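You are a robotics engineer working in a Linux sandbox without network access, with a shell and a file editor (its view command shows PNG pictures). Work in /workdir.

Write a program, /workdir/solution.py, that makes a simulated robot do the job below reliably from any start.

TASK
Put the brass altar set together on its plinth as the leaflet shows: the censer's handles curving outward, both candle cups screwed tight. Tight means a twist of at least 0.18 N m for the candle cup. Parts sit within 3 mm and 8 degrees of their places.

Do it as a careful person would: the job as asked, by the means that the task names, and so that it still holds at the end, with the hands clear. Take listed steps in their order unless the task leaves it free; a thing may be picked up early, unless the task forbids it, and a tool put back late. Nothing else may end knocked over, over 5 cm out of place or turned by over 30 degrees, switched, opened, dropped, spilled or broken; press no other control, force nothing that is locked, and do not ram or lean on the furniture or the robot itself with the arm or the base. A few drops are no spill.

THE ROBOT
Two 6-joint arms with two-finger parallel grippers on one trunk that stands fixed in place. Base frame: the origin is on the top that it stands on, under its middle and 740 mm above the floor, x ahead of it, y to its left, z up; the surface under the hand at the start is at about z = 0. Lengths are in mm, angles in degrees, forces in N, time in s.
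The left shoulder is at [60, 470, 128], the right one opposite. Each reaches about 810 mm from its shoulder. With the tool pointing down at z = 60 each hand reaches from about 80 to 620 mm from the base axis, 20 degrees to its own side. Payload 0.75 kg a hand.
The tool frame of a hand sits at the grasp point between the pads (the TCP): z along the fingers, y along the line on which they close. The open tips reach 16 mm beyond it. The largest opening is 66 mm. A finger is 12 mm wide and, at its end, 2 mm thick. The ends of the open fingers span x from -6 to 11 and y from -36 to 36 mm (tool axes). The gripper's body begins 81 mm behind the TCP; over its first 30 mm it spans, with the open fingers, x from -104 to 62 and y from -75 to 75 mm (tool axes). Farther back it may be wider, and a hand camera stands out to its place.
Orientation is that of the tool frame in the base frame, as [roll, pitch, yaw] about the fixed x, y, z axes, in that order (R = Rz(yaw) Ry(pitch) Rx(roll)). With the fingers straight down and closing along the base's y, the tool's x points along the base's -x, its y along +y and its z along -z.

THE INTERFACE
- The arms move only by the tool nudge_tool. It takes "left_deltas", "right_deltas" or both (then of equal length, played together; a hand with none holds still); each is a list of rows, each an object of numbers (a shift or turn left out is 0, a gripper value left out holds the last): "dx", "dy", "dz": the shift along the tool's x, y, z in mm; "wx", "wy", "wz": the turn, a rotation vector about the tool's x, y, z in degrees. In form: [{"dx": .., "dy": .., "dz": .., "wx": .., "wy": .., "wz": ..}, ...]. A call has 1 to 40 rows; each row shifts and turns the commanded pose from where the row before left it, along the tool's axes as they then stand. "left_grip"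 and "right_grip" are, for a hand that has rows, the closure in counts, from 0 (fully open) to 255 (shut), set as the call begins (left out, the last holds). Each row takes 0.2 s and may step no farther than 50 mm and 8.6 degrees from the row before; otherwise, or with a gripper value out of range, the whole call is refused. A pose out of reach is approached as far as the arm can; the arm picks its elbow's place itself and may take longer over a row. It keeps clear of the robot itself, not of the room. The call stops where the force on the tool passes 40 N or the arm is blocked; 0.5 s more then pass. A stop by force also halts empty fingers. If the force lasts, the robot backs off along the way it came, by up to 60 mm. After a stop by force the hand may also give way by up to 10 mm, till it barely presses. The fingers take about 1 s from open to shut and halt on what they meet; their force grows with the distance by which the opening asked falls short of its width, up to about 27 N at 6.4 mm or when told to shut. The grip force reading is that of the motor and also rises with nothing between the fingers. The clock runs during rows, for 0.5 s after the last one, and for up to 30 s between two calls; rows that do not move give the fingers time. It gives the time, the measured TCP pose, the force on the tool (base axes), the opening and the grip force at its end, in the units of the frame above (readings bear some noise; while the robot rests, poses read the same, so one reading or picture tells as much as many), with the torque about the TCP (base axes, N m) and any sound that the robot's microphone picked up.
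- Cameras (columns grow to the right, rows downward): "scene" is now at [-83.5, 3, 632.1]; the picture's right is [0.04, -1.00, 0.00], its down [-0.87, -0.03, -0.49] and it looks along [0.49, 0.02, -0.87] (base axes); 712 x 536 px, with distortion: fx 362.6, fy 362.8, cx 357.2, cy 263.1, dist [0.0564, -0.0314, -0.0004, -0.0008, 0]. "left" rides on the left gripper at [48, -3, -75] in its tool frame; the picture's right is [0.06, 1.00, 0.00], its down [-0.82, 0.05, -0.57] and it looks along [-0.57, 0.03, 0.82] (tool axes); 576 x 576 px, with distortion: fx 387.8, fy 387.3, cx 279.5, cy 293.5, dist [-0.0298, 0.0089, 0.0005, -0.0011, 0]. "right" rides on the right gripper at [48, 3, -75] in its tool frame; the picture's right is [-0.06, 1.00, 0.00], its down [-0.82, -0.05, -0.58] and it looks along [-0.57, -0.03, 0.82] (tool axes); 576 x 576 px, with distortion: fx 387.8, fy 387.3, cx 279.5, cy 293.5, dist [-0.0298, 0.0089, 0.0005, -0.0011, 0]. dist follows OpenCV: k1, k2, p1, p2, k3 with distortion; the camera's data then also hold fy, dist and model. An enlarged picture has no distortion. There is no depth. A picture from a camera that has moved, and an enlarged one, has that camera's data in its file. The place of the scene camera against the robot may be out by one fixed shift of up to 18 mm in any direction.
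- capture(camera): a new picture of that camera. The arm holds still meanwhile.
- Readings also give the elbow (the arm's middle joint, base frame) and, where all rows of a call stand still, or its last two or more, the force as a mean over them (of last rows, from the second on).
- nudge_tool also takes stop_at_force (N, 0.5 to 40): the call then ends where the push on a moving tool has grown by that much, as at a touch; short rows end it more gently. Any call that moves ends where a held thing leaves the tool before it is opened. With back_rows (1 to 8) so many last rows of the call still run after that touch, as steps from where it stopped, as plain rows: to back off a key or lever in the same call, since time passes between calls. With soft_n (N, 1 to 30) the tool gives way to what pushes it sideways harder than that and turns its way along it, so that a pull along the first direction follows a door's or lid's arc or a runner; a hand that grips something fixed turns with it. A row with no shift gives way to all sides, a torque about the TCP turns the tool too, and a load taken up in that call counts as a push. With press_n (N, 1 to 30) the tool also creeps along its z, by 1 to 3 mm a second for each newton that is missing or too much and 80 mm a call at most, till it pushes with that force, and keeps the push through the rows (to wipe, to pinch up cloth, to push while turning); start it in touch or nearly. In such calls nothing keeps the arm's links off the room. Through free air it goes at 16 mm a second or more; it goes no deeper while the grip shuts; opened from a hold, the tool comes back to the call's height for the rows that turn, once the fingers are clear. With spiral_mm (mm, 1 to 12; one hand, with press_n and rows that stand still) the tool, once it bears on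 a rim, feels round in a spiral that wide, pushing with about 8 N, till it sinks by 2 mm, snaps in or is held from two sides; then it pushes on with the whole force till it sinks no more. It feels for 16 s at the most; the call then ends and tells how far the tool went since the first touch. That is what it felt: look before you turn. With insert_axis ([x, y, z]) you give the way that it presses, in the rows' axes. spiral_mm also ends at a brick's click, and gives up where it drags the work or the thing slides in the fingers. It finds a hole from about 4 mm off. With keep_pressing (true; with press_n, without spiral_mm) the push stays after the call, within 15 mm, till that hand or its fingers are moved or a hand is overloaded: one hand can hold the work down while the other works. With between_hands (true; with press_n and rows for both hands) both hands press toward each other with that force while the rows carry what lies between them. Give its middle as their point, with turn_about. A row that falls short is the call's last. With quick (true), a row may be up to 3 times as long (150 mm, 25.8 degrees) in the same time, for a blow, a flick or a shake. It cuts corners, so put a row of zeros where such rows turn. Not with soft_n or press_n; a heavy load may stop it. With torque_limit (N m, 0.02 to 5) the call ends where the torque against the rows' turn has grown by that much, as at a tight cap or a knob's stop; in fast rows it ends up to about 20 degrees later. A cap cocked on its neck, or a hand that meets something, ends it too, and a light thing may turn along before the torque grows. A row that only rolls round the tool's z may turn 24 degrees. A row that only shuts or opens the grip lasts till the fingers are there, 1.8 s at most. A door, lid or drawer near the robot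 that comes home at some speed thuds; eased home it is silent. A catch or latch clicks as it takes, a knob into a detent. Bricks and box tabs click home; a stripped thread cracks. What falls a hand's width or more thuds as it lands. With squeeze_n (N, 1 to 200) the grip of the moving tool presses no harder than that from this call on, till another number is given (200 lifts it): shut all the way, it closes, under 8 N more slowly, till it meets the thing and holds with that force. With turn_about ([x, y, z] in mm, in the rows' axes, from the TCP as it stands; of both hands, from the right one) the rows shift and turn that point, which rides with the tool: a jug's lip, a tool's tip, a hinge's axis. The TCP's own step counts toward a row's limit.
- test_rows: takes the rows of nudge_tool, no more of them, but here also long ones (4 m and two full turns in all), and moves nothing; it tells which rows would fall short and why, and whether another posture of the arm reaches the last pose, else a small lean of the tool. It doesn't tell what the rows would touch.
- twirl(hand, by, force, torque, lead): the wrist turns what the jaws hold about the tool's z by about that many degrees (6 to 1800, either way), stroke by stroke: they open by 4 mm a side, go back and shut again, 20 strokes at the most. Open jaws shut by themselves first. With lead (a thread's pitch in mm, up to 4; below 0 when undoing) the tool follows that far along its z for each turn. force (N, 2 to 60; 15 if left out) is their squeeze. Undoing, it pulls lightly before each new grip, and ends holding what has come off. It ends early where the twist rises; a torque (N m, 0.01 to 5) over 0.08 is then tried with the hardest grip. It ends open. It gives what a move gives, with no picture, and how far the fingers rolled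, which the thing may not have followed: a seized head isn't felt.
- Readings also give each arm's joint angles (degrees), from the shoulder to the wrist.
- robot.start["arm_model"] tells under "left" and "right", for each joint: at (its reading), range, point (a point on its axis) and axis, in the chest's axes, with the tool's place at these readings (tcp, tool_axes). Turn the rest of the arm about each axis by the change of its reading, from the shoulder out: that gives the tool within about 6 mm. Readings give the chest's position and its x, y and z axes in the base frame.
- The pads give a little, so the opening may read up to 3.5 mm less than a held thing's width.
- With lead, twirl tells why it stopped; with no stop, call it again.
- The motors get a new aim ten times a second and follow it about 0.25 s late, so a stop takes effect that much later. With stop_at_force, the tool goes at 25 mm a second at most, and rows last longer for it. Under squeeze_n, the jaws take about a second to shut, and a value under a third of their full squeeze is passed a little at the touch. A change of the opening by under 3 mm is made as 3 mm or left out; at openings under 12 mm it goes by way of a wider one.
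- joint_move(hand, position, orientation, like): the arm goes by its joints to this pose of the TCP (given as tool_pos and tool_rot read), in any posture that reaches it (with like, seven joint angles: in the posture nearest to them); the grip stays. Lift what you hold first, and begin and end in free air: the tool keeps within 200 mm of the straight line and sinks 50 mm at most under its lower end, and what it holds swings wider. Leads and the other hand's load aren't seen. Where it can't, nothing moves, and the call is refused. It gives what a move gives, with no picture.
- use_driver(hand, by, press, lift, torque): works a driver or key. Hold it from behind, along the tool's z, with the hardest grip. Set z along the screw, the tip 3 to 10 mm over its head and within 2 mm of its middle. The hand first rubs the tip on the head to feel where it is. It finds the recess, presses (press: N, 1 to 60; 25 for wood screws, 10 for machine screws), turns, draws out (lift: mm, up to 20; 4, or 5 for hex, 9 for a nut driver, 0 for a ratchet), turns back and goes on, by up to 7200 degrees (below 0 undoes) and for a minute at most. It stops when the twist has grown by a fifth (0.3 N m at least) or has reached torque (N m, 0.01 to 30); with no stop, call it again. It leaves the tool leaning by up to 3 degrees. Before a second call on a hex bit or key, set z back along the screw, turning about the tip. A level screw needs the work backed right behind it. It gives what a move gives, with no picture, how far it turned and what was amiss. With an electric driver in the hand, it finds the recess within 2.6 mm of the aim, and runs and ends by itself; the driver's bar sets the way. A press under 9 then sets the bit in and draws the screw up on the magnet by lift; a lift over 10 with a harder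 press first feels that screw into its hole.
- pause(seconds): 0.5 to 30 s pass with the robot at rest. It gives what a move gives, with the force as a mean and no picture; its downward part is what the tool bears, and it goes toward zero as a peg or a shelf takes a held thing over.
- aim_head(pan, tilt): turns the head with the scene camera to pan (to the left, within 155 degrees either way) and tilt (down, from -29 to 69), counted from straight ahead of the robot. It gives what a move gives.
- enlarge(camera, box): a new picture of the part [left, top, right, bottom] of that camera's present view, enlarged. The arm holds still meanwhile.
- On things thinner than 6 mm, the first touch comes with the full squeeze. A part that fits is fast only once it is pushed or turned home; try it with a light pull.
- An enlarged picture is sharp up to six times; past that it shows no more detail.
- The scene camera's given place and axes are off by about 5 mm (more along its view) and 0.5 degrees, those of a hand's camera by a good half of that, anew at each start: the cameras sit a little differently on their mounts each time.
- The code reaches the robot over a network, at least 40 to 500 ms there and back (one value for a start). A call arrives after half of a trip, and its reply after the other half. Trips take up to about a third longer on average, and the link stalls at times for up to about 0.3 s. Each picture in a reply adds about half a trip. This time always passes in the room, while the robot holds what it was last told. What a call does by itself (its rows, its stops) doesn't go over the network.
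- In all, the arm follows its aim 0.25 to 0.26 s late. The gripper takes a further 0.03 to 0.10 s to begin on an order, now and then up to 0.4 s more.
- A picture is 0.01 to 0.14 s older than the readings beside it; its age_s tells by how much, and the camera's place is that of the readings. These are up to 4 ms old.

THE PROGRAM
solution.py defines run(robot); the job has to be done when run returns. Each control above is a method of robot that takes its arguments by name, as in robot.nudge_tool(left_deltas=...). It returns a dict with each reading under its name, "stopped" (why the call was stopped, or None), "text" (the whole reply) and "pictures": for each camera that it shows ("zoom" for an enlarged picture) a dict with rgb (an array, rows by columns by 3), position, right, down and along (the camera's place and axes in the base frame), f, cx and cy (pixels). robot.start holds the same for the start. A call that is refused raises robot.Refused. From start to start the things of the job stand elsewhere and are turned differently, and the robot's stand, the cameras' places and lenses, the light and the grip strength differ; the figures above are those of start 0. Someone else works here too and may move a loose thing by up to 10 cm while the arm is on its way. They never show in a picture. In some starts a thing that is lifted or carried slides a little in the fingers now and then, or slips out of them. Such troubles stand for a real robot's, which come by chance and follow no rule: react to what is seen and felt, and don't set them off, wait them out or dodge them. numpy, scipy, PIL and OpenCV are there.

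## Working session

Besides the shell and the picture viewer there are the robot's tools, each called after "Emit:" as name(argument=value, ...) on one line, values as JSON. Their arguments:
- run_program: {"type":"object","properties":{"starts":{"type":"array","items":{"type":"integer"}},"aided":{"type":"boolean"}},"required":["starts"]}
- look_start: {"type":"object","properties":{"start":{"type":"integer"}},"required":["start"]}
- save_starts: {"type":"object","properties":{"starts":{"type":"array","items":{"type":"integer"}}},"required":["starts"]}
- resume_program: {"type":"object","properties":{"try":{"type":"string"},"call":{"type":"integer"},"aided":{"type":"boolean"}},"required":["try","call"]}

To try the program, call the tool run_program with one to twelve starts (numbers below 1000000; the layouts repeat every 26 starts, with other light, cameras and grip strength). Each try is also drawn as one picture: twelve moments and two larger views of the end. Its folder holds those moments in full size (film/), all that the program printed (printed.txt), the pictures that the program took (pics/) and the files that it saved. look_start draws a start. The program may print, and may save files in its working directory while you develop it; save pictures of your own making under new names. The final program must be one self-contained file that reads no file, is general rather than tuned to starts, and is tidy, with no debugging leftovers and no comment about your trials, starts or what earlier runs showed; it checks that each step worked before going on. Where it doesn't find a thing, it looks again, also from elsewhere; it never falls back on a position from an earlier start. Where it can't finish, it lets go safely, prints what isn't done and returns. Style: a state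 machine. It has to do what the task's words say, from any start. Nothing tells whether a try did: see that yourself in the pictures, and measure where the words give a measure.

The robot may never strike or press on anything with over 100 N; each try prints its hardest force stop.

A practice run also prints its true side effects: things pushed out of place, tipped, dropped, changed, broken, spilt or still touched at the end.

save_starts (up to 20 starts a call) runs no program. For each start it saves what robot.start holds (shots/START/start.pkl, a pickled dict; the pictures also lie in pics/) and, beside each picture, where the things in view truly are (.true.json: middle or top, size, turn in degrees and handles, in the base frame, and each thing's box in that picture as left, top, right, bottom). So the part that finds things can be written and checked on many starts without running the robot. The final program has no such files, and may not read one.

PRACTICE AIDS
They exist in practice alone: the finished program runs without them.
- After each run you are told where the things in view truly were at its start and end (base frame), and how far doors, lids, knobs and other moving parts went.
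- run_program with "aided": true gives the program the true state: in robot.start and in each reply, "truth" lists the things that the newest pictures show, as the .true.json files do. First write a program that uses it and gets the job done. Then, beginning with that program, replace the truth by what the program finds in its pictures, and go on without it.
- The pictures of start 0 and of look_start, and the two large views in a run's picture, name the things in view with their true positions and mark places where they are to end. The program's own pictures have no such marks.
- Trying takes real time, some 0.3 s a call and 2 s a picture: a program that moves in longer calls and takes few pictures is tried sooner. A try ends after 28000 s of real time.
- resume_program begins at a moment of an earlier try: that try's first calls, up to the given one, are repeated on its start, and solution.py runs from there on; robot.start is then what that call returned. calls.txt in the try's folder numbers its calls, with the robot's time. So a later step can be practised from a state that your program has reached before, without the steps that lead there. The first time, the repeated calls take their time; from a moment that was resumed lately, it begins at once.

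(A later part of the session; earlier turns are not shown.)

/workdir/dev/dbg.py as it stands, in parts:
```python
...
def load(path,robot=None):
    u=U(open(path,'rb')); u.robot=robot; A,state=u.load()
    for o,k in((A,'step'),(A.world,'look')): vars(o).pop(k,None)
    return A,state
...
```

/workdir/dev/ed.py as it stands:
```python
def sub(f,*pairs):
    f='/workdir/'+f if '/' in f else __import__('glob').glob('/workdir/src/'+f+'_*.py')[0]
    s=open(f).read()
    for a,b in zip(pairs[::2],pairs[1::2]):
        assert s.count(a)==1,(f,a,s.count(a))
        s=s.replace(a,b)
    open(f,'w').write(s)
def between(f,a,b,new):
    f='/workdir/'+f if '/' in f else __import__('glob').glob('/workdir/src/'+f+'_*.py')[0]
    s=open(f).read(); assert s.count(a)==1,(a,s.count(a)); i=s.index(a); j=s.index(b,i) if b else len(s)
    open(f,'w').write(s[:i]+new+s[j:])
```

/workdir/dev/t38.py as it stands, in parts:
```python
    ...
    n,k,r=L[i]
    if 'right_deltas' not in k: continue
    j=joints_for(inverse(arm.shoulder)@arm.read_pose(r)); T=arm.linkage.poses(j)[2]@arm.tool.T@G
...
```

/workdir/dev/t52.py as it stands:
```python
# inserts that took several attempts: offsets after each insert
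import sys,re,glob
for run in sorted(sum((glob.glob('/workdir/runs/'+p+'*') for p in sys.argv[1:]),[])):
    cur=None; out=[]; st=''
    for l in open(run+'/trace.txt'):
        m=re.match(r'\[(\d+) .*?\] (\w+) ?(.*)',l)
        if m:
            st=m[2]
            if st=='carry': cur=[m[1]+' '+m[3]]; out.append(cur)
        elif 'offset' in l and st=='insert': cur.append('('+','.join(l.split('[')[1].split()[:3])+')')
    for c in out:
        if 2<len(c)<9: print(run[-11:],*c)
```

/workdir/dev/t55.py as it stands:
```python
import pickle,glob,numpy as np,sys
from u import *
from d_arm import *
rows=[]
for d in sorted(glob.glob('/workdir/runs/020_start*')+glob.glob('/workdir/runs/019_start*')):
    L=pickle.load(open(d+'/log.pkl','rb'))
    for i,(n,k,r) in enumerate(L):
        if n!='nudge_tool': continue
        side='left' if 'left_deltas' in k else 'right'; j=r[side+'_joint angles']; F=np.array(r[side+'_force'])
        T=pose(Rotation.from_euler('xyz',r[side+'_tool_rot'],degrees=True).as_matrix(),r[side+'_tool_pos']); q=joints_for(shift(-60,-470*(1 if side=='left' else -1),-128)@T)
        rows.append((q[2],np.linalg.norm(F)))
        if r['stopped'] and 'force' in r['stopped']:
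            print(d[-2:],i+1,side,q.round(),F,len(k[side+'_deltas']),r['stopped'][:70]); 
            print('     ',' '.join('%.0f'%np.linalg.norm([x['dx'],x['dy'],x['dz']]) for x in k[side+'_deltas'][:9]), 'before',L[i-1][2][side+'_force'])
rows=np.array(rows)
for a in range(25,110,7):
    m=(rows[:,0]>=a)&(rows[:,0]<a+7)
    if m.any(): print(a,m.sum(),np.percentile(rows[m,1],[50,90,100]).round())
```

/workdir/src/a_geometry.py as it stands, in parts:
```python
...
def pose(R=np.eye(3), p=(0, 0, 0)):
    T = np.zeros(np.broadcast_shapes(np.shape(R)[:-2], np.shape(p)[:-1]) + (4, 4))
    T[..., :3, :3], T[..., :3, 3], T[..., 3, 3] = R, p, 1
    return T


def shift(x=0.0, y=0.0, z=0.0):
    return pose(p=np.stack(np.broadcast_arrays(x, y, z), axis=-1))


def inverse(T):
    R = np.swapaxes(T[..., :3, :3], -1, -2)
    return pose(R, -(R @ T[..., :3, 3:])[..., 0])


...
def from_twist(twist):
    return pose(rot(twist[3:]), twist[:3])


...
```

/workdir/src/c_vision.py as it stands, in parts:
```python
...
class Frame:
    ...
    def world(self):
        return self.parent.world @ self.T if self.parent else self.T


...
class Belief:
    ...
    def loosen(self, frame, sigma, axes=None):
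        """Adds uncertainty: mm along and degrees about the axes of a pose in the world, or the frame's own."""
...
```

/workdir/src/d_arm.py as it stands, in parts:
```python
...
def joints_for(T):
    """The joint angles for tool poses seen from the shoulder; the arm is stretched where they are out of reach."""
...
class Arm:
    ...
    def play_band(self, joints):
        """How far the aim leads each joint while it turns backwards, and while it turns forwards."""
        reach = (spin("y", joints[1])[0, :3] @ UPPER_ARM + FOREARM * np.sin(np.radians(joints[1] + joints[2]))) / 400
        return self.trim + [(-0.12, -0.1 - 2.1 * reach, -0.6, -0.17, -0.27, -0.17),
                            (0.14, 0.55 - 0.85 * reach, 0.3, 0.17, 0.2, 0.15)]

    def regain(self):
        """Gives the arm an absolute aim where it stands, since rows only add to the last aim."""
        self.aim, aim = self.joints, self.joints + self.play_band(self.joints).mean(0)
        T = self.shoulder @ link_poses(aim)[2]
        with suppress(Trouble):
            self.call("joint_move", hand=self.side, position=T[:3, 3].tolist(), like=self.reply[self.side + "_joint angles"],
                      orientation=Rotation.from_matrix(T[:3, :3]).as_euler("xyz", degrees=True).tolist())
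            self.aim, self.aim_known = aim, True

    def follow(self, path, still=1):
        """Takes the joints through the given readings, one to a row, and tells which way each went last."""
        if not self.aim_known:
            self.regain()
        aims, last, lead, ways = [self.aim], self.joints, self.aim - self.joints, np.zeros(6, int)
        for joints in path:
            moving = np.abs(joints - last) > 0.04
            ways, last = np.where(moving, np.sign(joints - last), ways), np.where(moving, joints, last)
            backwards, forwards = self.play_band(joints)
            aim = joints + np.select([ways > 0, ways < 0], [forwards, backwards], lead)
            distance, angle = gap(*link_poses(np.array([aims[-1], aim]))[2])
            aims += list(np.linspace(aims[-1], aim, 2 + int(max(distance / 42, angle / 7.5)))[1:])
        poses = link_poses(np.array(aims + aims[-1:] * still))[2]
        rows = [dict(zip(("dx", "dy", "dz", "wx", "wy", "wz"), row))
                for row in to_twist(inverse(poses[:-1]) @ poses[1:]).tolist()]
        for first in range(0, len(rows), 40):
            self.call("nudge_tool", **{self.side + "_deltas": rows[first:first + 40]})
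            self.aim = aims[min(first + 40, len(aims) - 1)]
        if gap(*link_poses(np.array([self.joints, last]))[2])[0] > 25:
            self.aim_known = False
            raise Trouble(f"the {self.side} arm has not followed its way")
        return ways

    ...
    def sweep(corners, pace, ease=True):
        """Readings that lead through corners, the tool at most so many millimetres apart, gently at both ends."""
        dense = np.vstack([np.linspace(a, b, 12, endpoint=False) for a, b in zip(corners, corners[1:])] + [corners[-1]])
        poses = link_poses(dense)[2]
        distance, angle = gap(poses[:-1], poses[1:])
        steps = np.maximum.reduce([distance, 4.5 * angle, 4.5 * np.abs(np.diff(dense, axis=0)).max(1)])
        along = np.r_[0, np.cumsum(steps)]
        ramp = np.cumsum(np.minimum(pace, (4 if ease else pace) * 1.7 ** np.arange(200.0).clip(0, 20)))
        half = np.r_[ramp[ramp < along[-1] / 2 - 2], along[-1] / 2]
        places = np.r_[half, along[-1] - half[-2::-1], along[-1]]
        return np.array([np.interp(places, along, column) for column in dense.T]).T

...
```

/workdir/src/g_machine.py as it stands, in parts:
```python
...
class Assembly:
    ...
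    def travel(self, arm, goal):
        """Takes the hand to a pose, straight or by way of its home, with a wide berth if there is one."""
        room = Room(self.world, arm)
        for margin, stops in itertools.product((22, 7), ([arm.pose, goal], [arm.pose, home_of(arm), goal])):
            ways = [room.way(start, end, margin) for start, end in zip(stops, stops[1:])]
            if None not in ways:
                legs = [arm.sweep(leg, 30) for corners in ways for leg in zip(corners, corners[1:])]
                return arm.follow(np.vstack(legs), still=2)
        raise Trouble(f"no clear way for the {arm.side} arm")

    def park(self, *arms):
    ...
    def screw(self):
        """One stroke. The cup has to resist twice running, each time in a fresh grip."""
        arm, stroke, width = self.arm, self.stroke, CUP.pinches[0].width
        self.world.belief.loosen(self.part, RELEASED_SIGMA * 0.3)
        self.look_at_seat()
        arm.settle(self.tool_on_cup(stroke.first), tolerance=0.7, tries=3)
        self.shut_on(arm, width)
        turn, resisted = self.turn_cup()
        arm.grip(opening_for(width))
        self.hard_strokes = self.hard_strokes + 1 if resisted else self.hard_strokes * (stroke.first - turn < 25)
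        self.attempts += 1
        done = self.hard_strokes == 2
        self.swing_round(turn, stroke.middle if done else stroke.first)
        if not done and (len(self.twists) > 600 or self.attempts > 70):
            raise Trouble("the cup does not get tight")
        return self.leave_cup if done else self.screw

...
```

```bash
cd /workdir/dev; sed -i "s/L\[i-1\]\[2\]\[side+'_force'\]/L[i-1][2].get(side+'_force')/; s/if r\['stopped'\] and 'force' in r\['stopped'\]:/if r['stopped'] and 'force' in r['stopped'] and d[-2:]!='44':/; s/r\['stopped'\]\[:70\]/r['stopped'][:17],r['stopped'][66:150]/" t55.py; python t55.py | cut -c1-200
```

```text
59 179 left [-81.  52.  44. -18.  49.  23.] [  1.9 -10.1   0.1] 40 stopped in row 4  it at 40 N (the readings are from after the stop); the commanded pose is now the mea
      9 7 11 19 20 20 19 11 7 before None
59 183 left [-81.  52.  43. -18.  55.  22.] [ 1.1 -3.2 -0.5] 40 stopped in row 6  it at 40 N (the readings are from after the stop); the commanded pose is now the mea
      2 4 11 19 30 30 8 8 29 before None
59 187 left [-81.  51.  43. -17.  58.  21.] [-2.1 11.6 -2.1] 40 stopped in row 4  it at 40 N (the readings are from after the stop); the commanded pose is now the mea
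      9 7 11 19 29 29 13 13 29 before None
59 191 left [-81.  51.  43. -17.  62.  20.] [-1.6 16.3 -3.8] 40 stopped in row 4  it at 40 N (the readings are from after the stop); the commanded pose is now the mea
      7 7 11 19 29 29 12 12 29 before None
59 195 left [-81.  51.  41. -17.  66.  20.] [-4.2 26.1 -7.2] 40 stopped in row 5  it at 40 N (the readings are from after the stop); the commanded pose is now the mea
      4 7 12 19 29 29 9 9 29 before None
59 199 left [-81.  50.  43. -16.  68.  19.] [-2.1 11.1 -4.5] 40 stopped in row 5  it at 40 N (the readings are from after the stop); the commanded pose is now the mea
      12 7 11 19 29 29 11 11 29 before None
59 203 left [-81.  49.  45. -16.  71.  19.] [-2.9 18.2 -4.9] 40 stopped in row 5  it at 40 N (the readings are from after the stop); the commanded pose is now the mea
      15 7 12 19 29 29 15 15 29 before None
25 9 [22. 27. 28.]
32 147 [21. 28. 31.]
39 1033 [23. 29. 33.]
46 787 [23. 28. 32.]
53 1270 [19. 24. 29.]
60 1587 [16. 23. 26.]
67 1303 [12. 20. 25.]
74 991 [11. 18. 23.]
81 1435 [11. 17. 23.]
88 391 [ 7. 15. 19.]
95 950 [ 8. 13. 17.]
102 633 [ 8. 12. 16.]
109 429 [ 9. 14. 18.]
```

```bash
cd /workdir/dev; python - <<'E'
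from ed import *
sub('d','''        """Readings that lead through corners, the tool at most so many millimetres apart, gently at both ends."""
''','''        """Readings that lead through corners, the tool at most so many millimetres apart.

        With ease they go gently at both ends and where the arm is stretched, as friction then reads like a push."""
''','''        along = np.r_[0, np.cumsum(steps)]
''','''        along = np.r_[0, np.cumsum(steps * np.interp(dense[1:, 2], (40, 65), (3 if ease else 1, 1)))]
''')
sub('g','legs = [arm.sweep(leg, 30) for corners','legs = [arm.sweep(leg, 30 if self.tries < 5 else 15) for corners')
E
awk '/^\[9[0-9][0-9] /,/^\[1100/' ../runs/020_start64/trace.txt | grep -v "^\[.*align" | cut -c1-130 | sed -n '1,400p' | grep -n "" | awk -F: '$1>20' | cut -d: -f2- | head -90
```

```text
   look 117 s2.9 cup:100/-/98 plinth:93/89/- foot:100/92/- stand:-/93/- bowl:100/100/- lid:53/88/75 handle:-/-/84 stem:-/-/100 dis
      offset [-0.6 -0.3 17.3 0.1 0.4 -0.0]
[974 1688s 2673r] insert 
      push [1.6 -0.9 -4.0] miss [-1.1 -0.1 0.4] F [1.9 6.5 3.3]
      push [1.0 0.1 -3.9] miss [-0.7 0.7 2.6] F [1.1 4.7 2.8]
      push [0.7 -0.7 -3.9] miss [-0.3 -1.0 2.2] F [2.5 7.2 4.5]
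      push [0.3 1.0 -4.0] miss [-0.0 -1.0 4.0] F [-7.4 -11.7 -2.8]
      push [0.0 1.0 -4.0] miss [-0.1 -0.4 4.5] F [-4.5 -12.1 -2.1]
   look 118 s3.3 cup:100/-/100 plinth:100/68/- foot:96/100/- stand:-/100/- bowl:100/95/- lid:-/100/76 handle:100/-/81 stem:-/-/95 
      offset [0.8 -0.3 6.4 0.2 0.0 0.0]
      push [0.0 0.0 7.2] miss [-1.4 0.9 3.3] F [1.5 1.0 -6.7]
   look 119 s2.5 cup:100/-/98 plinth:93/96/- foot:93/69/- stand:-/100/- bowl:100/100/- lid:69/88/77 handle:-/-/83 stem:-/-/97 dish
      offset [-0.8 0.1 17.5 0.7 0.1 -0.0]
[992 1712s 2717r] insert 
      push [0.0 0.3 -4.0] miss [-0.1 -0.2 2.6] F [0.8 4.0 3.6]
      push [0.1 0.1 -4.0] miss [-0.1 -0.2 3.8] F [-4.0 -10.7 -3.0]
      push [0.1 0.2 -4.0] miss [-0.4 -1.0 2.6] F [-1.7 -4.1 1.7]
      push [0.4 0.9 -4.0] miss [-0.9 0.5 4.1] F [-5.5 -11.7 -2.3]
      push [0.9 -0.5 -4.0] miss [-1.4 0.3 0.9] F [-1.5 -2.4 0.3]
      push [1.4 -0.3 -3.9] miss [-1.3 0.2 3.6] F [0.1 1.9 3.8]
      push [1.3 -0.2 -3.9] miss [-0.7 -0.6 3.3] F [-0.8 2.2 2.9]
      push [0.7 0.6 -3.9] miss [-0.1 0.2 3.4] F [2.7 7.2 6.2]
      push [0.1 -0.2 -4.0] miss [-0.0 0.3 4.0] F [2.1 6.5 5.0]
      push [0.0 -0.3 -4.0] miss [0.1 0.4 4.0] F [1.4 4.0 4.2]
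   look 120 s2.0 cup:100/-/100 plinth:96/96/- foot:93/33/- stand:-/86/- bowl:100/93/- lid:-/97/74 handle:93/-/82 stem:-/-/97 dish:
      offset [-0.5 0.2 7.1 -0.0 -0.2 -0.0]
      push [0.0 0.0 6.5] miss [-0.9 0.1 3.2] F [0.4 1.0 -6.6]
   look 121 s2.9 cup:100/-/100 plinth:89/97/- foot:96/84/- stand:-/100/- bowl:100/100/- lid:61/86/80 handle:100/-/82 stem:-/-/100 
      offset [-1.6 0.2 17.8 0.5 0.0 0.0]
   look 122 s3.3 cup:100/-/100 plinth:93/94/- foot:93/100/- stand:-/100/- bowl:100/97/- lid:80/91/74 handle:100/-/82 stem:-/-/100 
      offset [0.7 -2.3 14.5 -0.2 0.7 -0.0]
[1020 1748s 2774r] insert 
      push [1.2 0.1 -3.9] miss [-1.3 0.3 1.4] F [1.2 4.7 2.6]
      push [1.2 -0.4 -3.9] miss [-0.6 0.4 3.3] F [1.2 4.4 4.0]
      push [0.6 -0.4 -3.9] miss [-0.9 -1.4 2.6] F [-1.8 -4.9 0.6]
      push [0.9 1.4 -4.0] miss [-1.5 0.2 6.0] F [-6.7 -15.4 -2.8]
      push [1.6 -0.1 -4.0] miss [-1.2 -0.1 4.1] F [-5.6 -8.9 -1.2]
   look 123 s2.0 cup:100/-/100 plinth:92/96/- foot:90/77/- stand:-/100/- bowl:100/95/- lid:-/100/80 handle:100/-/80 stem:-/-/100 d
      offset [-0.1 -0.9 9.0 0.6 -0.4 -0.0]
      push [0.0 0.0 4.6] miss [-1.4 -0.7 2.1] F [2.1 2.9 -7.3]
   look 124 s2.1 cup:100/-/95 plinth:93/75/- foot:96/92/- stand:-/93/- bowl:100/100/- lid:66/89/82 handle:100/-/80 stem:-/-/100 di
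      offset [-1.2 -2.1 16.2 1.5 0.1 0.0]
[1038 1772s 2802r] insert 
      push [0.3 -0.0 -4.0] miss [-0.4 0.1 4.4] F [-5.2 -14.4 -3.5]
      push [0.4 -0.1 -4.0] miss [-0.5 0.2 4.7] F [-3.4 -7.0 -1.5]
   look 125 s2.0 cup:100/-/97 plinth:80/91/- foot:100/91/- stand:-/93/- bowl:100/92/- lid:71/88/78 handle:-/-/84 stem:-/-/100 dish
      offset [-0.5 0.7 17.6 0.7 0.5 0.0]
      push [0.0 0.0 3.0] miss [-1.9 0.6 4.8] F [1.5 1.4 -7.1]
   look 126 s3.5 cup:100/-/83 plinth:93/76/- foot:100/92/- stand:-/100/- bowl:100/100/- lid:82/100/83 handle:-/-/86 stem:-/-/100 d
      offset [-2.7 1.0 26.5 1.8 0.8 0.0]
   look 127 s1.7 cup:100/-/93 plinth:89/93/- foot:100/83/- stand:-/100/- bowl:100/100/- lid:66/90/80 handle:100/-/87 stem:-/-/100 
      offset [-1.6 -1.5 17.8 0.5 0.3 0.0]
   look 128 s2.9 cup:100/-/100 plinth:89/74/- foot:100/75/- stand:-/100/- bowl:100/96/- lid:83/100/76 handle:100/-/82 stem:-/-/97 
      offset [-2.6 -0.7 15.4 -0.1 0.4 0.0]
[1065 1805s 2841r] insert 
      push [0.5 0.3 -4.0] miss [-0.4 -0.4 3.8] F [-2.1 -5.2 0.2]
      push [0.4 0.4 -4.0] miss [-0.6 -1.1 3.8] F [-5.6 -14.4 -2.7]
   look 129 s1.5 cup:100/-/95 plinth:96/86/- foot:100/75/- stand:-/100/- bowl:100/100/- lid:91/100/75 handle:100/-/82 stem:-/-/94 
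      offset [-0.9 -2.0 14.8 0.1 0.0 0.0]
      push [0.0 0.0 3.0] miss [-1.2 0.5 1.6] F [0.6 0.5 -7.3]
   look 130 s2.5 cup:100/-/93 plinth:90/91/- foot:96/84/- stand:-/100/- bowl:100/97/- lid:71/90/81 handle:-/-/86 stem:-/-/100 dish
      offset [-2.2 -1.6 20.2 0.7 0.2 -0.0]
   look 131 s3.0 cup:100/-/97 plinth:86/85/- foot:100/91/- stand:-/100/- bowl:100/100/- lid:76/88/78 handle:-/-/86 stem:-/-/100 di
      offset [0.4 0.1 17.9 0.5 0.6 0.0]
   look 132 s1.6 cup:100/-/100 plinth:93/88/- foot:100/84/- stand:-/100/- bowl:100/96/- lid:75/100/77 handle:100/-/84 stem:-/-/97 
      offset [-0.3 -0.5 14.5 0.0 0.4 -0.0]
[1095 1841s 2890r] insert 
      push [0.1 0.2 -4.0] miss [-0.2 0.1 1.7] F [1.9 3.7 4.1]
      push [0.2 -0.1 -4.0] miss [-0.2 0.9 5.1] F [-6.6 -15.8 -3.3]
      push [0.2 -0.8 -4.0] miss [-1.7 0.8 3.7] F [1.7 0.9 2.7]
   look 133 s6.3 cup:100/-/100 plinth:93/68/- foot:100/60/- stand:-/100/- bowl:100/100/- lid:100/100/78 handle:100/-/83 stem:-/-/1
      offset [-0.4 -0.2 11.0 0.3 0.2 0.0]
      push [0.0 0.0 3.0] miss [-1.8 0.4 4.3] F [0.2 0.7 -7.7]
   look 134 s3.8 cup:100/-/93 plinth:89/91/- foot:100/84/- stand:-/100/- bowl:100/96/- lid:75/88/81 handle:-/-/87 stem:-/-/100 dis
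      offset [-2.3 -0.1 19.4 1.3 0.5 -0.0]
   look 135 s3.0 cup:100/-/97 plinth:93/93/- foot:96/81/- stand:-/93/- bowl:100/92/- lid:71/90/77 handle:-/-/86 stem:-/-/100 dish:
      offset [-1.3 0.0 17.7 0.5 0.6 -0.0]
   look 136 s1.6 cup:100/-/95 plinth:89/81/- foot:100/81/- stand:-/100/- bowl:100/95/- lid:66/85/76 handle:-/-/84 stem:-/-/100 dis
      offset [-1.7 1.8 17.9 0.6 -0.0 -0.0]
   look 137 s1.4 cup:100/-/98 plinth:93/93/- foot:100/91/- stand:-/100/- bowl:100/100/- lid:61/92/80 handle:-/-/86 stem:-/-/100 di
      offset [-1.4 0.9 15.8 0.3 0.3 -0.0]
[1132 1887s 2950r] insert 
      push [0.9 0.7 -3.9] miss [-0.6 -0.2 3.9] F [-1.1 0.8 2.6]
      push [0.6 0.2 -3.9] miss [-0.5 -0.2 3.6] F [-3.3 -6.6 0.2]
   look 138 s6.3 cup:100/-/100 plinth:93/80/- foot:93/100/- stand:-/100/- bowl:100/100/- lid:76/100/74 handle:91/-/82 stem:-/-/94 
      offset [-1.6 0.9 12.2 0.3 0.3 -0.0]
      push [0.0 0.0 3.0] miss [-1.5 0.2 3.4] F [0.7 0.8 -6.3]
   look 139 s4.6 cup:100/-/92 plinth:89/96/- foot:96/83/- stand:-/93/- bowl:100/91/- lid:64/90/83 handle:-/-/84 stem:-/-/100 dish:
      offset [-3.3 1.2 19.7 1.1 0.6 -0.0]
   look 140 s3.6 cup:100/-/93 plinth:86/88/- foot:93/91/- stand:-/100/- bowl:100/96/- lid:75/92/77 handle:-/-/84 stem:-/-/100 dish
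```

```bash
cd /workdir/dev; cat t51.py; python t51.py 020_start64 960 1045 | cut -c1-170
```

```text
from dbg import *
run='/workdir/runs/'+sys.argv[1]; a,b=map(int,sys.argv[2:4])
L=pickle.load(open(run+'/log.pkl','rb'))
f=[s for s in sorted(glob.glob(run+'/snap/*')) if int(os.path.basename(s)[:4])>=a][0]; A,_=load(f); a=int(os.path.basename(f)[:4]); arm=A.arm; s=arm.side
print('joints',f1(arm.joints),'trim',arm.trim.round(2).tolist(),'band',arm.play_band(arm.joints).round(2).tolist())
C=link_poses(arm.aim)[2]; last=arm.joints; part=A.part; p=part.T[:3,3] if arm.load else PINCH; seat=A.world.seat(A.place)
g=lambda v:' '.join('%5.2f'%x for x in v)
for i in range(a,b):
    n,k,r=L[i]
    if s+'_deltas' not in k: continue
    for row in k[s+'_deltas']: C=C@from_twist(np.array([row.get(x,0) for x in('dx','dy','dz','wx','wy','wz')]))
    j=joints_for(inverse(arm.shoulder)@arm.read_pose(r)); T=arm.linkage.poses(j)[2]@arm.tool.T
    print(i,len(k[s+'_deltas']),'lead',g((joints_for(C)-j)[[0,1,2,4]]),'| moved',g((j-last)[[0,1,2,4]]),'| at',f1(apply(inverse(seat)@T,p)),'F',f1(r[s+'_force']),'REACH' if 'reach' in r['text'] else ''); last=j
joints [64.9 33.9 64.4 -53.2 73.7 -90.7] trim [[0.24, 0.7, -0.61, -0.5, 0.43, -0.05], [0.26, 0.7, -0.82, -0.5, 0.38, -0.01]] band [[0.12, -2.1, -1.21, -0.67, 0.16, -0.22]
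974 3 lead  0.11  0.37 -0.67  0.20 | moved -0.13 -0.00  0.65 -0.49 | at [-0.1 0.5 8.5] F [1.9 6.5 3.3] 
975 3 lead  0.10  0.44 -0.39  0.18 | moved -0.00  0.07  0.15 -0.32 | at [0.7 0.2 7.1] F [1.1 4.7 2.8] 
976 3 lead  0.10  0.53 -0.78  0.17 | moved -0.01 -0.02  0.54 -0.09 | at [-1.0 -0.2 5.4] F [2.5 7.2 4.5] 
977 3 lead  0.18  0.77 -1.49  0.32 | moved -0.07 -0.07  0.07 -0.15 | at [-1.0 -0.5 5.4] F [-7.4 -11.7 -2.8] 
978 3 lead  0.44  0.69 -1.27  0.62 | moved  0.03  0.03 -0.14  0.03 | at [-0.4 -0.4 5.9] F [-4.5 -12.1 -2.1] 
982 3 lead  0.35 -1.95 -0.66  0.17 | moved  0.10 -0.43 -1.44  1.17 | at [0.4 1.0 16.5] F [1.5 1.0 -6.7] 
986 3 lead  0.47  0.82 -0.46  0.59 | moved -0.01 -0.04 -0.20  0.11 | at [0.6 1.2 17.5] F [-1.1 -4.6 1.4] 
987 3 lead  0.42  0.81 -0.62  0.57 | moved  0.07  0.02  0.29  0.04 | at [0.0 2.1 15.9] F [1.3 1.7 3.6] 
988 3 lead  0.41  0.76 -1.18  0.51 | moved  0.00  0.05 -0.14  0.04 | at [0.3 2.0 16.2] F [-5.5 -14.0 -3.4] 
989 3 lead  0.29  0.75 -0.63  0.31 | moved  0.12  0.01  0.12 -0.21 | at [1.5 2.4 15.8] F [1.7 3.4 3.9] 
990 3 lead  0.16  0.52 -0.85  0.40 | moved -0.15  0.23 -0.45  0.35 | at [0.6 1.1 16.0] F [-6.9 -15.6 -3.0] 
991 3 lead  0.17  0.44 -0.40  0.07 | moved  0.01  0.08  0.23 -0.08 | at [0.1 1.0 14.4] F [1.5 3.6 3.7] 
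992 3 lead  0.20  0.62 -0.72  0.38 | moved  0.00 -0.04  0.34 -0.30 | at [0.3 1.0 13.0] F [0.8 4.0 3.6] 
993 3 lead  0.22  0.59 -1.09  0.56 | moved  0.00  0.06 -0.06  0.07 | at [0.2 1.0 12.8] F [-4.0 -10.7 -3.0] 
994 3 lead  0.25  0.54 -0.61  0.08 | moved -0.02  0.01  0.21  0.01 | at [-0.5 1.3 11.4] F [-1.7 -4.1 1.7] 
995 3 lead  0.37  0.68 -1.14  0.23 | moved  0.10  0.05 -0.10 -0.12 | at [1.0 1.8 11.5] F [-5.5 -11.7 -2.3] 
996 3 lead  0.08  0.48 -0.73  0.31 | moved -0.02 -0.00  0.49 -0.35 | at [0.7 2.3 8.4] F [-1.5 -2.4 0.3] 
997 3 lead  0.09  0.52 -0.28 -0.08 | moved -0.02 -0.02  0.09 -0.08 | at [0.6 2.2 8.2] F [0.1 1.9 3.8] 
998 3 lead  0.18  0.45 -0.21 -0.18 | moved -0.09  0.10 -0.06  0.11 | at [-0.2 1.6 7.5] F [-0.8 2.2 2.9] 
999 3 lead  0.41  0.58 -0.59  0.32 | moved  0.06 -0.01  0.29 -0.40 | at [0.6 1.1 7.0] F [2.7 7.2 6.2] 
1000 3 lead  0.39  0.49 -0.32  0.11 | moved -0.01 -0.03  0.05 -0.10 | at [0.7 1.0 7.0] F [2.1 6.5 5.0] 
1001 3 lead  0.34  0.41 -0.23  0.00 | moved  0.03  0.02  0.02 -0.00 | at [0.8 0.9 7.1] F [1.4 4.0 4.2] 
1005 3 lead  0.35 -1.58 -1.16  0.67 | moved -0.01 -0.77 -0.69  0.52 | at [0.8 1.9 16.8] F [0.4 1.0 -6.6] 
1009 2 lead  0.33  0.52 -0.32  0.29 | moved -0.39 -0.11  0.05 -0.24 | at [-1.2 -0.9 17.5] F [-0.3 2.3 2.5] 
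1010 3 lead  0.55  0.54 -0.80  0.76 | moved  0.07 -0.02  0.54 -0.07 | at [-2.0 0.2 14.6] F [2.6 3.9 2.4] 
1014 2 lead  0.60  0.28 -0.39  0.19 | moved  0.11  0.10  0.30 -0.34 | at [-1.0 0.3 12.8] F [3.2 6.2 3.6] 
1015 2 lead  0.41  0.17 -0.22  0.09 | moved  0.18  0.11 -0.10  0.09 | at [-0.0 0.4 13.5] F [0.9 2.4 2.6] 
1016 2 lead  0.38  0.16 -0.15  0.08 | moved  0.00  0.02  0.03 -0.05 | at [0.1 0.3 13.2] F [1.8 2.8 2.0] 
1017 2 lead  0.37  0.21 -0.17  0.13 | moved -0.02 -0.07  0.11 -0.08 | at [-0.1 0.9 12.6] F [2.6 5.7 2.8] 
1018 2 lead  0.32  0.27 -0.49  0.24 | moved  0.04 -0.05  0.36 -0.12 | at [-0.5 1.4 11.2] F [1.6 5.6 2.8] 
1019 2 lead  0.17  0.28 -1.24  0.70 | moved -0.04 -0.01 -0.00 -0.01 | at [-0.7 1.4 11.0] F [-3.3 -6.8 -2.9] 
1020 3 lead  0.15  0.33 -0.17 -0.04 | moved -0.00  0.08  0.31 -0.32 | at [-0.2 1.4 8.5] F [1.2 4.7 2.6] 
1021 3 lead  0.19  0.64 -0.40  0.31 | moved -0.04 -0.02  0.21 -0.26 | at [-0.2 0.8 8.0] F [1.2 4.4 4.0] 
1022 3 lead  0.22  0.62 -0.57  0.48 | moved  0.01  0.02  0.29  0.21 | at [-1.9 1.0 6.6] F [-1.8 -4.9 0.6] 
1023 3 lead  0.32  0.85 -1.08  0.48 | moved  0.16  0.04 -0.41  0.23 | at [-0.5 1.7 8.7] F [-6.7 -15.4 -2.8] 
1024 3 lead  0.10  0.67 -1.16  0.39 | moved -0.04  0.05 -0.11  0.08 | at [-0.7 1.4 8.8] F [-5.6 -8.9 -1.2] 
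1028 3 lead  0.15 -1.42 -1.61  0.91 | moved -0.05 -0.86 -0.04  0.20 | at [-1.4 2.8 15.6] F [2.1 2.9 -7.3] 
1032 3 lead  0.24  0.98 -1.28  0.74 | moved -0.09  1.00 -2.14  1.22 | at [0.2 0.6 17.8] F [-7.0 -15.9 -3.6] 
1033 3 lead  0.36  0.70 -0.92  0.42 | moved  0.16  0.28 -0.46  0.37 | at [1.3 1.5 17.6] F [-4.0 -10.1 -1.6] 
1034 3 lead  0.20  0.69 -0.93  0.52 | moved -0.10  0.02  0.81 -0.65 | at [0.7 1.4 12.6] F [2.8 5.8 3.9] 
1035 2 lead  0.25  0.81 -1.61  0.79 | moved -0.02 -0.12 -0.12  0.24 | at [-0.1 1.2 14.6] F [-6.9 -12.1 -4.2] 
1036 2 lead  0.44  0.66 -0.92  0.40 | moved  0.02  0.15 -0.87  0.45 | at [1.0 0.6 18.1] F [-4.5 -15.8 -3.1] 
1037 3 lead  0.47  0.70 -0.50  0.25 | moved -0.00 -0.04  0.31 -0.27 | at [1.2 0.8 16.6] F [2.2 2.6 3.9] 
1038 3 lead  0.47  0.81 -1.39  0.89 | moved  0.00  0.03 -0.14  0.09 | at [1.2 0.9 17.0] F [-5.2 -14.4 -3.5] 
1039 3 lead  0.48  0.60 -1.19  0.48 | moved  0.02  0.05 -0.23  0.20 | at [1.3 1.0 17.6] F [-3.4 -7.0 -1.5] 
1043 2 lead  0.38 -1.57 -0.98  0.40 | moved  0.09 -0.64 -0.54  0.49 | at [1.8 3.0 25.4] F [1.5 1.4 -7.1] 
```

```bash
cd /workdir/dev; cat > t56.py <<'E'
from dbg import *
run='/workdir/runs/'+sys.argv[1]
L=pickle.load(open(run+'/log.pkl','rb'))
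print('joint_moves',[(i,k['hand'][0]) for i,(n,k,r) in enumerate(L) if n=='joint_move'])
g=lambda v:' '.join('%5.2f'%x for x in v)
for f in sorted(glob.glob(run+'/snap/*release*')+glob.glob(run+'/snap/*leave_cup*')):
    A,_=load(f); arm=A.arm
    print(os.path.basename(f)[:8],arm.side[0],'q',' '.join('%4.0f'%x for x in arm.joints),'trim',g(arm.trim.mean(0)),'| width',g((arm.trim[1]-arm.trim[0])[1:3]))
E
python t56.py 020_start64; python t56.py 020_start62
```

```text
joint_moves [(0, 'l'), (6, 'r'), (887, 'r'), (889, 'r')]
0080_rel l q  -32   27   79   -1   75  -36 trim  0.08 -0.05 -0.37  0.03  0.31 -0.04 | width  0.19  0.03
0118_rel l q  -44   48   52  -34   57 -124 trim  0.03 -0.23 -0.46 -0.20  0.06 -0.07 | width  0.22 -0.08
0165_rel l q  -42   42   57   -8   76   46 trim  0.14 -0.22 -0.84 -0.17  0.33  0.23 | width  0.30  0.19
0230_rel l q  -38   34   64  -17   72 -128 trim  0.14 -0.41 -0.66 -0.33  0.15  0.19 | width  0.58  0.17
0269_rel l q  -44   28   63   -0   70   -4 trim  0.21 -0.12 -0.59 -0.18  0.24  0.26 | width  0.35  0.11
0330_rel l q  -36   29   65   -9   83 -129 trim  0.15 -0.18 -0.39 -0.16  0.17  0.15 | width  0.22 -0.02
0408_rel l q  -41   40   50  -23   73   47 trim  0.07  0.17 -0.41 -0.41 -0.07  0.13 | width  0.04 -0.30
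0453_rel l q  -33   26   79   -0   77   83 trim  0.09  0.09 -0.08 -0.26 -0.12  0.28 | width  0.20 -0.10
0497_rel r q   49   32   71   -5   54    5 trim -0.01  0.12 -0.35  0.02  0.01  0.23 | width  0.34 -0.23
0538_rel l q  -32   25   73   -0   85  -82 trim  0.23  0.12 -0.13 -0.33 -0.08  0.39 | width  0.25  0.10
0584_rel r q   52   31   65  -16   65 -140 trim -0.13  0.10 -0.11  0.11 -0.01  0.03 | width  0.38  0.02
0631_rel l q  -17   20   83  -40   80   93 trim  0.27  0.19 -0.21 -0.50  0.48  0.40 | width  0.08 -0.07
0872_lea l q  -32   25   68   -1   89  -36 trim  0.20 -0.01  0.60 -0.41 -0.49 -0.01 | width  0.03  0.19
1249_rel r q   31   33   68   48   71   89 trim  0.30  0.68 -0.61 -0.50 -0.14  0.50 | width -0.04 -0.23
1611_lea r q   49   30   63   -5   65    8 trim  0.30  0.61  0.28 -0.50 -0.47  0.36 | width  0.13  0.01
joint_moves [(0, 'l'), (6, 'r')]
0084_rel l q  -35   21   89    4   70  -32 trim -0.03 -0.33 -0.28  0.05  0.08 -0.15 | width  0.42 -0.27
0126_rel r q   47   38   62    6   70  137 trim  0.02 -0.13 -0.30  0.09  0.09  0.11 | width  0.24 -0.04
0170_rel l q  -47   39   62    4   80 -135 trim -0.10 -0.51  0.13  0.10 -0.09 -0.08 | width  0.30 -0.26
0215_rel l q  -44   31   66   -3   77 -131 trim -0.12 -0.60  0.03  0.00 -0.15 -0.06 | width  0.20 -0.27
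0255_rel l q  -48   30   59    5   82   -0 trim -0.03 -0.22 -0.12  0.17 -0.10  0.08 | width  0.28 -0.02
0328_rel l q  -38   23   75   -6   79 -125 trim -0.13 -0.18  0.30  0.05 -0.18  0.07 | width  0.39 -0.02
0385_rel l q  -45   31   66  -18   63   50 trim -0.22  0.23 -0.21  0.09 -0.10 -0.07 | width  0.29  0.19
0425_rel l q  -36   20   88    5   73   87 trim -0.26  0.09  0.00  0.03 -0.37 -0.07 | width  0.33  0.09
0476_rel r q   51   29   75   -3   54    9 trim  0.09 -0.20  0.12 -0.02 -0.38  0.21 | width  0.33 -0.10
0527_rel l q  -36   18   83    5   80  -77 trim -0.26 -0.05 -0.10  0.06 -0.23 -0.11 | width  0.30 -0.13
0573_rel r q   55   30   68  -14   66 -135 trim  0.01  0.21 -0.12  0.09 -0.48  0.11 | width  0.46 -0.14
0618_rel l q  -18   20   85  -36   86  110 trim -0.30  0.10  0.26 -0.14 -0.60  0.13 | width  0.35 -0.02
0872_lea l q  -35   18   80    4   83  -42 trim -0.24  0.63 -0.29 -0.05 -0.09 -0.30 | width  0.14  0.27
0920_rel r q   66   21  101  -91   46  -63 trim -0.05  0.21 -0.47 -0.19 -0.11  0.17 | width  0.55 -0.34
1212_lea r q   51   28   66   -4   65   14 trim  0.07  0.24 -0.22  0.31 -0.16  0.15 | width  0.27 -0.09
```

```bash
cd /workdir/dev; cat > t57.py <<'E'
from dbg import *
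def series(run,side,digits=None):
    L=pickle.load(open('/workdir/runs/'+run+'/log.pkl','rb')); sh=shift(60,470*(1 if side=='left' else -1),128); C=None; out=[]; last=None
    for i,(n,k,r) in enumerate(L):
        if side+'_tool_pos' not in r: continue
        T=inverse(sh)@pose(Rotation.from_euler('xyz',r[side+'_tool_rot'],degrees=True).as_matrix(),r[side+'_tool_pos']); j=joints_for(T)
        if n=='joint_move' and k['hand']==side: C=inverse(sh)@pose(Rotation.from_euler('xyz',k['orientation'],degrees=True).as_matrix(),k['position'])
        if side+'_deltas' in k and C is not None:
            for row in k[side+'_deltas']:
                v=np.array([row.get(x,0) for x in('dx','dy','dz','wx','wy','wz')]); C=C@from_twist(v if digits is None else v.round(digits))
            if not r['stopped'] and last is not None: out.append((i,joints_for(C)-j,j-last,j))
        last=j
    return out
if __name__=='__main__':
  for run,side in (('020_start62','left'),('020_start64','right')):
    for digits in (None,2,1):
        S=series(run,side,digits); print(run,digits)
        for part in np.array_split(np.arange(len(S)),5):
            lead=np.array([S[i][1] for i in part]); mv=np.array([S[i][2] for i in part])
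            f=lambda sg:' '.join('%5.2f'%np.median(lead[sg*mv[:,a]>0.2,a]) if (sg*mv[:,a]>.2).any() else '     ' for a in range(6))
            print('  ',S[part[0]][0],'back',f(-1),'| fwd',f(1))
E
python t57.py
```

```text
020_start62 None
   1 back -0.15 -2.68 -0.47 -0.00 -0.17 -0.03 | fwd  0.01 -0.27 -0.00  0.14  0.15  0.05
   230 back -0.33 -2.61 -0.51  0.03 -0.41  0.02 | fwd -0.05 -0.25  0.16  0.14  0.02 -0.02
   490 back -0.45 -2.11 -0.32 -0.03 -0.48 -0.22 | fwd -0.21 -0.03  0.22  0.06 -0.28 -0.06
   666 back       -1.93 -0.64  0.07 -0.39 -0.71 | fwd -0.62  0.27  0.05  0.03 -0.10 -0.25
   770 back -0.19 -1.55 -0.75 -0.06 -0.31 -0.68 | fwd -0.50  0.42 -0.02  0.04 -0.07 -0.04
020_start62 2
   1 back -0.12 -2.68 -0.52 -0.08 -0.13  0.00 | fwd  0.06 -0.26 -0.08  0.06  0.17  0.06
   230 back -0.28 -2.51 -0.71 -0.06 -0.23 -0.03 | fwd  0.06 -0.18  0.06  0.01  0.09 -0.09
   490 back -0.43 -2.03 -0.44 -0.07 -0.38 -0.27 | fwd -0.19  0.02  0.07  0.02 -0.18 -0.13
   666 back       -1.95 -0.63  0.00 -0.35 -0.67 | fwd -0.58  0.28  0.04 -0.03 -0.17 -0.17
   770 back -0.18 -1.70 -0.60 -0.17 -0.54 -0.60 | fwd -0.48  0.29  0.11  0.06 -0.32  0.05
020_start62 1
   1 back -0.42 -2.37 -0.45 -0.10  0.00 -0.48 | fwd -0.11 -0.08 -0.11  0.04  0.29 -0.30
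   230 back -0.51 -2.70  0.32 -0.28 -0.50 -0.11 | fwd -0.39 -0.25  1.07 -0.50  0.00 -0.31
   490 back -0.07 -2.46  0.75 -1.46 -0.74  1.04 | fwd  0.19 -0.50  1.18 -1.24 -0.16  1.06
   666 back       -3.27  0.96 -2.27 -1.45  2.01 | fwd  0.35 -0.97  1.68 -2.27 -1.10  2.40
   770 back  0.42 -3.16  1.17 -1.87 -1.25  2.76 | fwd  0.28 -1.19  1.79 -1.63 -1.05  3.78
020_start64 None
   7 back -0.20 -2.11 -0.66  0.04 -0.30 -0.10 | fwd  0.04 -0.08  0.04  0.17  0.10  0.05
   908 back  0.33 -1.58 -1.01 -0.86  0.32  0.03 | fwd        0.86 -0.57 -0.75  0.48  0.14
   1121 back  0.41 -1.98 -0.92 -1.09 -0.04  0.22 | fwd  0.68  0.50 -0.42 -0.73  0.32  0.72
   1316 back  0.40 -1.92 -1.01 -1.07 -0.49  0.20 | fwd  0.63  0.48 -0.06 -0.76  0.29  0.97
   1463 back  0.35 -1.98 -0.72 -1.12 -0.47  0.21 | fwd  0.61  0.34  0.26 -0.77  0.08  1.03
020_start64 2
   7 back -0.18 -2.15 -0.54 -0.01 -0.43 -0.15 | fwd  0.08 -0.10  0.11  0.19 -0.02  0.03
   908 back  0.35 -1.58 -0.99 -0.90  0.29  0.07 | fwd        0.86 -0.53 -0.85  0.44  0.16
   1121 back  0.40 -1.99 -0.84 -1.09 -0.11  0.24 | fwd  0.69  0.48 -0.35 -0.74  0.28  0.68
   1316 back  0.41 -1.88 -0.99 -1.09 -0.47  0.14 | fwd  0.63  0.48 -0.12 -0.79  0.25  0.90
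   1463 back  0.34 -1.91 -0.70 -1.06 -0.40  0.11 | fwd  0.59  0.36  0.18 -0.74  0.04  0.87
020_start64 1
   7 back -0.03 -1.36 -1.01  0.42  0.30 -0.70 | fwd  0.22 -0.09 -1.05  0.09  0.60 -1.39
   908 back  0.52 -1.94 -0.68 -1.76 -0.01  0.99 | fwd        0.62 -0.32 -1.64  0.10  1.02
   1121 back  0.40 -2.47 -0.59 -1.14 -0.88  0.46 | fwd  0.50  0.01 -0.11 -1.02 -0.79  0.63
   1316 back  0.13 -2.23 -0.81 -0.58 -1.42 -0.62 | fwd  0.39  0.01 -0.05  0.04 -1.00  0.55
   1463 back -0.06 -1.87 -0.70  0.27 -0.98 -1.03 | fwd  0.14 -0.11 -0.31  0.66 -1.18 -0.27
```

```bash
cd /workdir/dev; python - <<'E'
from t57 import *
L=pickle.load(open('/workdir/runs/020_start64/log.pkl','rb'))
for i in range(884,893):
    n,k,r=L[i]; t=r['text']
    print(i,n,len(k.get('right_deltas',[])),k.get('position'),r.get('right_tool_pos'),r.get('right_joint angles'),r['stopped'],'|',t[:t.find('clock')][:260].replace('\n',' '))
for e in series('020_start64','right'):
    if 875<e[0]<905: print(e[0],e[1],e[2].round(1))
E
```

```text
884 nudge_tool 2 None [115.0, 20.2, 36.3] [88.4, 20.4, 0.0, 106.1, -25.7, 28.6, 43.6] None | 
885 nudge_tool 2 None [114.8, 19.8, 34.7] [88.4, 20.6, 0.0, 106.1, -25.5, 28.6, 43.6] None | 
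886 nudge_tool 2 None [114.8, 19.8, 34.6] [88.4, 20.6, 0.0, 106.1, -25.5, 28.6, 43.6] None | 
887 joint_move 0 [115.120095046975, 22.8885830374075, 46.53064827051847] [114.2, 19.6, 34.3] [88.4, 20.6, 0.0, 106.1, -25.0, 28.6, 43.3] None | 
888 nudge_tool 3 None [115.1, 20.5, 34.9] [88.3, 20.6, 0.0, 106.1, -25.3, 28.3, 43.4] None | 
889 joint_move 0 [115.43151837227956, 23.57927839333422, 46.854262291996974] [114.7, 20.3, 34.5] [88.2, 20.6, 0.0, 106.1, -24.7, 28.2, 43.1] None | 
890 nudge_tool 3 None [116.1, 20.2, 34.3] [88.2, 20.7, 0.0, 106.1, -25.7, 28.4, 43.8] None | 
891 nudge_tool 3 None [115.6, 20.2, 33.9] [88.3, 20.8, 0.0, 106.0, -25.7, 28.5, 43.8] None | 
892 nudge_tool 3 None [115.1, 20.4, 34.0] [88.4, 20.8, 0.0, 106.0, -25.9, 28.5, 44.1] None | 
877 [ 0.08 -0.19 -0.03  0.27 -0.25 -0.08] [ 96.4  38.9   3.2 -32.7 -62.  125.5]
878 [ 0.09 -0.26 -0.14  0.31 -0.04 -0.23] [-0.   0.1  0.1 -0.  -0.2  0.1]
882 [-0.16 -0.28 -0.44 -0.34 -0.51  0.57] [-0.4  2.4 -1.1 -0.1 -1.5  0. ]
883 [-0.11 -0.32 -0.42 -0.47 -0.45  0.55] [-0.6  3.2 -0.9 -1.  -2.5  0.9]
884 [ 0.17 -0.16 -0.39  0.23  0.3   0.14] [-0.   0.1 -0.  -0.9 -1.   0.5]
885 [ 0.17 -0.02 -0.56  0.46  0.46 -0.38] [0.  0.2 0.  0.1 0.  0.1]
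886 [-0.22  0.29 -0.67  0.38  0.26 -0.32] [ 0.  0.  0. -0. -0.  0.]
888 [-0.12  0.62 -0.77 -0.17  0.16  0.12] [-0.1 -0.   0.  -0.2 -0.3  0.1]
890 [ 0.15  0.53 -0.76 -0.03  0.23  0.16] [ 0.   0.1  0.  -1.   0.1  0.7]
891 [ 0.1   0.75 -0.8   0.38  0.19 -0.37] [ 0.1  0.1 -0.1  0.   0.1 -0. ]
892 [-0.03  1.01 -0.9   0.78  0.24 -0.94] [ 0.1  0.   0.  -0.3 -0.   0.5]
893 [-0.05  0.96 -0.8   0.4   0.08 -0.7 ] [ 0.   0.1 -0.1  0.4  0.2 -0.2]
894 [ 0.01 -0.95 -1.12 -0.63  0.1   0.66] [-0.1 -3.8 -1.1  3.4  3.9 -3.9]
896 [ 0.28  0.9  -0.62 -1.01  0.49  0.31] [ -24.1   14.7  -40.1  -30.6   41.  -132.8]
897 [ 0.29  0.95 -0.78 -0.85  0.4   0.07] [-0.   0.2  1.8 -0.5 -1.1  1.7]
901 [ 0.44  0.87 -1.44 -0.76  0.89 -0.17] [-0.1  0.6 -1.1  1.3  0.1 -0.6]
902 [ 0.54  0.81 -1.29 -1.22  0.73  0.16] [ 0.   0.1 -0.4  0.1  0.5 -0.4]
```

```bash
cd /workdir/dev; python - <<'E'
from ed import *
sub('d','''    def regain(self):
        """Gives the arm an absolute aim where it stands, since rows only add to the last aim."""
        self.aim, aim = self.joints, self.joints + self.play_band(self.joints).mean(0)
''','''    def anchor(self):
        """Gives the arm an absolute aim where it stands, since rows only add to the last aim and so do their errors."""
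        aim = self.aim
        if not self.aim_known:
            self.aim, aim = self.joints, self.joints + self.play_band(self.joints).mean(0)
''','self.regain()','self.anchor()')
sub('g','''                return arm.follow(np.vstack(legs), still=2)
''','''                arm.follow(np.vstack(legs), still=2)
                return arm.anchor()
''','''        self.world.belief.loosen(self.part, RELEASED_SIGMA * 0.3)
''','''        arm.anchor()
        self.world.belief.loosen(self.part, RELEASED_SIGMA * 0.3)
''')
E
python t52.py 020 | cut -c1-220 | head -30; for x in "58 490 520" "58 575 590" "59 612 625" "66 575 600"; do set -- $x; echo == $1; awk -v a=$2 -v b=$3 '/^\[/{n=substr($1,2)+0} n>=a&&n<=b' ../runs/020_start$1/trace.txt | cut -c1-170 | head -24; done
```

```text
020_start60 301 seat:l10 first handle (-0.2,-2.4,14.6) (0.2,-1.8,-3.1)
020_start61 570 seat:r30 first dish (0.2,-0.2,18.4) (-0.6,-0.0,0.3)
020_start64 364 seat:l30 second handle (0.8,1.0,23.5) (-0.5,-0.0,1.9)
020_start66 266 seat:l10 second handle (-0.4,-2.5,14.5) (-0.7,-2.5,14.6) (-0.7,-2.5,15.5) (-0.2,-2.4,15.3) (-0.2,-2.6,14.9)
020_start66 662 seat:l39 second cup (1.8,-0.7,8.5) (-0.2,-0.2,1.5)
== 58
[491 776s 1086r] release 
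   look 83 s3.1 dish:98/93/98 plinth:100/95/100 foot:0/61/78 stand:-/0/- bowl:-/61/100 lid:-/72/69 handle:-/82/0 stem:-/100/91 
      offset [0.3 -0.3 0.2 -0.1 -0.3 -0.0]
[496 782s 1097r] choose 
[496 782s 1097r] reach take:l10 seat:l10 second dish
   look 84 s1.9 dish:96/100 
[503 803s 1111r] grasp 
      push [2.1 1.6 -17.9] miss [-2.2 -2.9 16.3] F [-0.7 0.4 6.1]
      push [2.5 3.1 -18.2] miss [-2.3 -3.7 16.4] F [-0.4 0.2 6.3]
      push [2.5 3.9 -18.4] miss [-2.5 -4.4 17.0] F [-0.9 -0.6 5.6]
      push [2.7 4.7 -19.0] miss [-2.9 -5.4 17.6] F [-2.7 0.3 6.3]
Trouble in 'grasp': the hand does not get to the drip dish
[519 820s 1121r] recover 
   forget dish [33.5 323.9 8.0]
== 58
[580 912s 1235r] decide 
[580 912s 1235r] carry seat:l41 first cup
[582 926s 1250r] align 
   look 94 s5.0 cup:100/-/- plinth:100/94/97 stand:-/0/58 bowl:81/-/100 lid:-/-/93 handle:77/-/- handle:-/-/90 stem:-/-/- dish:100/-/94 dish:-/-/96 NOT foot foot stem
Trouble in 'align': the candlestick foot is not where it should be
[585 926s 1256r] recover 
      push [0.0 0.0 12.0] miss [-0.3 0.2 -2.8] F [-0.1 0.9 -8.0]
   look 95 s0.3 cup:100 
[587 931s 1261r] survey 
   look 96 s1.9 plinth:78 foot:84 bowl:87 lid:100 handle:91 handle:100 dish:81 dish:83 NOT foot stand stem stem
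[590 941s 1273r] choose 
[590 941s 1273r] decide 
[590 941s 1273r] carry seat:l41 second cup
== 59
[617 876s 1228r] decide 
[617 876s 1228r] carry seat:r50 first cup
[619 886s 1241r] align 
   look 98 s3.0 cup:87/-/- plinth:-/96/- foot:-/62/- stand:-/100/- bowl:100/96/- lid:-/92/- handle:66/100/- stem:-/100/- dish:91/-/- 
      offset [2.3 -1.8 17.6 0.3 0.8 -0.0]
   look 99 s1.9 cup:87/-/- plinth:-/94/- stand:-/100/- bowl:91/93/- lid:-/94/- handle:63/100/- stem:-/-/- dish:90/-/- NOT foot
Trouble in 'align': the candlestick foot is not where it should be
== 66
[576 844s 1227r] insert 
      push [0.0 -0.4 -4.0] miss [-0.5 -1.0 2.5] F [4.3 5.5 -3.9]
      push [0.5 1.0 -4.0] miss [0.3 0.8 1.8] F [-5.5 -8.6 -1.8]
      push [-0.3 -0.8 -4.0] miss [-0.3 -1.0 -0.0] F [1.7 0.3 3.2]
      push [0.3 1.0 -4.0] miss [-0.2 -0.4 -0.1] F [2.0 3.0 5.6]
      push [0.2 0.4 -4.0] miss [-0.5 -0.3 -0.3] F [1.9 2.4 4.6]
      push [0.5 0.3 -4.0] miss [0.1 -0.9 -0.5] F [2.1 4.0 5.6]
      push [-0.1 0.9 -1.9] miss [0.4 -0.5 0.6] F [4.9 7.8 11.9]
   look 91 s3.3 dish:100/100/96 plinth:69/88/100 foot:-/58/82 stand:48/100/- bowl:-/76/- lid:-/90/97 handle:-/100/80 stem:-/87/92 
      offset [0.0 0.3 -0.1 0.1 0.1 0.0]
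[586 853s 1248r] release 
   look 92 s3.0 dish:100/93/98 plinth:87/90/100 foot:-/80/83 stand:53/100/- bowl:95/73/- lid:-/96/96 handle:-/98/78 stem:-/92/86 
      offset [0.1 0.3 -0.1 0.1 0.1 -0.0]
[591 858s 1259r] choose 
   forget dish [569.8 518.0 8.1]
[591 858s 1262r] search 
   found dish q0.84 [571.3 507.4 8.1] tilt 180
[595 872s 1273r] survey 
   look 93 s2.4 plinth:77 foot:58 foot:69 bowl:78 lid:95 handle:100 handle:91 stem:80 dish:95 NOT stand stem
[597 875s 1276r] choose 
   forget dish [571.3 507.4 8.1]
[597 875s 1279r] search 
[599 880s 1283r] survey 
   look 94 s1.5 plinth:71 foot:61 bowl:80 lid:100 handle:100 handle:100 stem:90 dish:100 NOT foot stand stem
```

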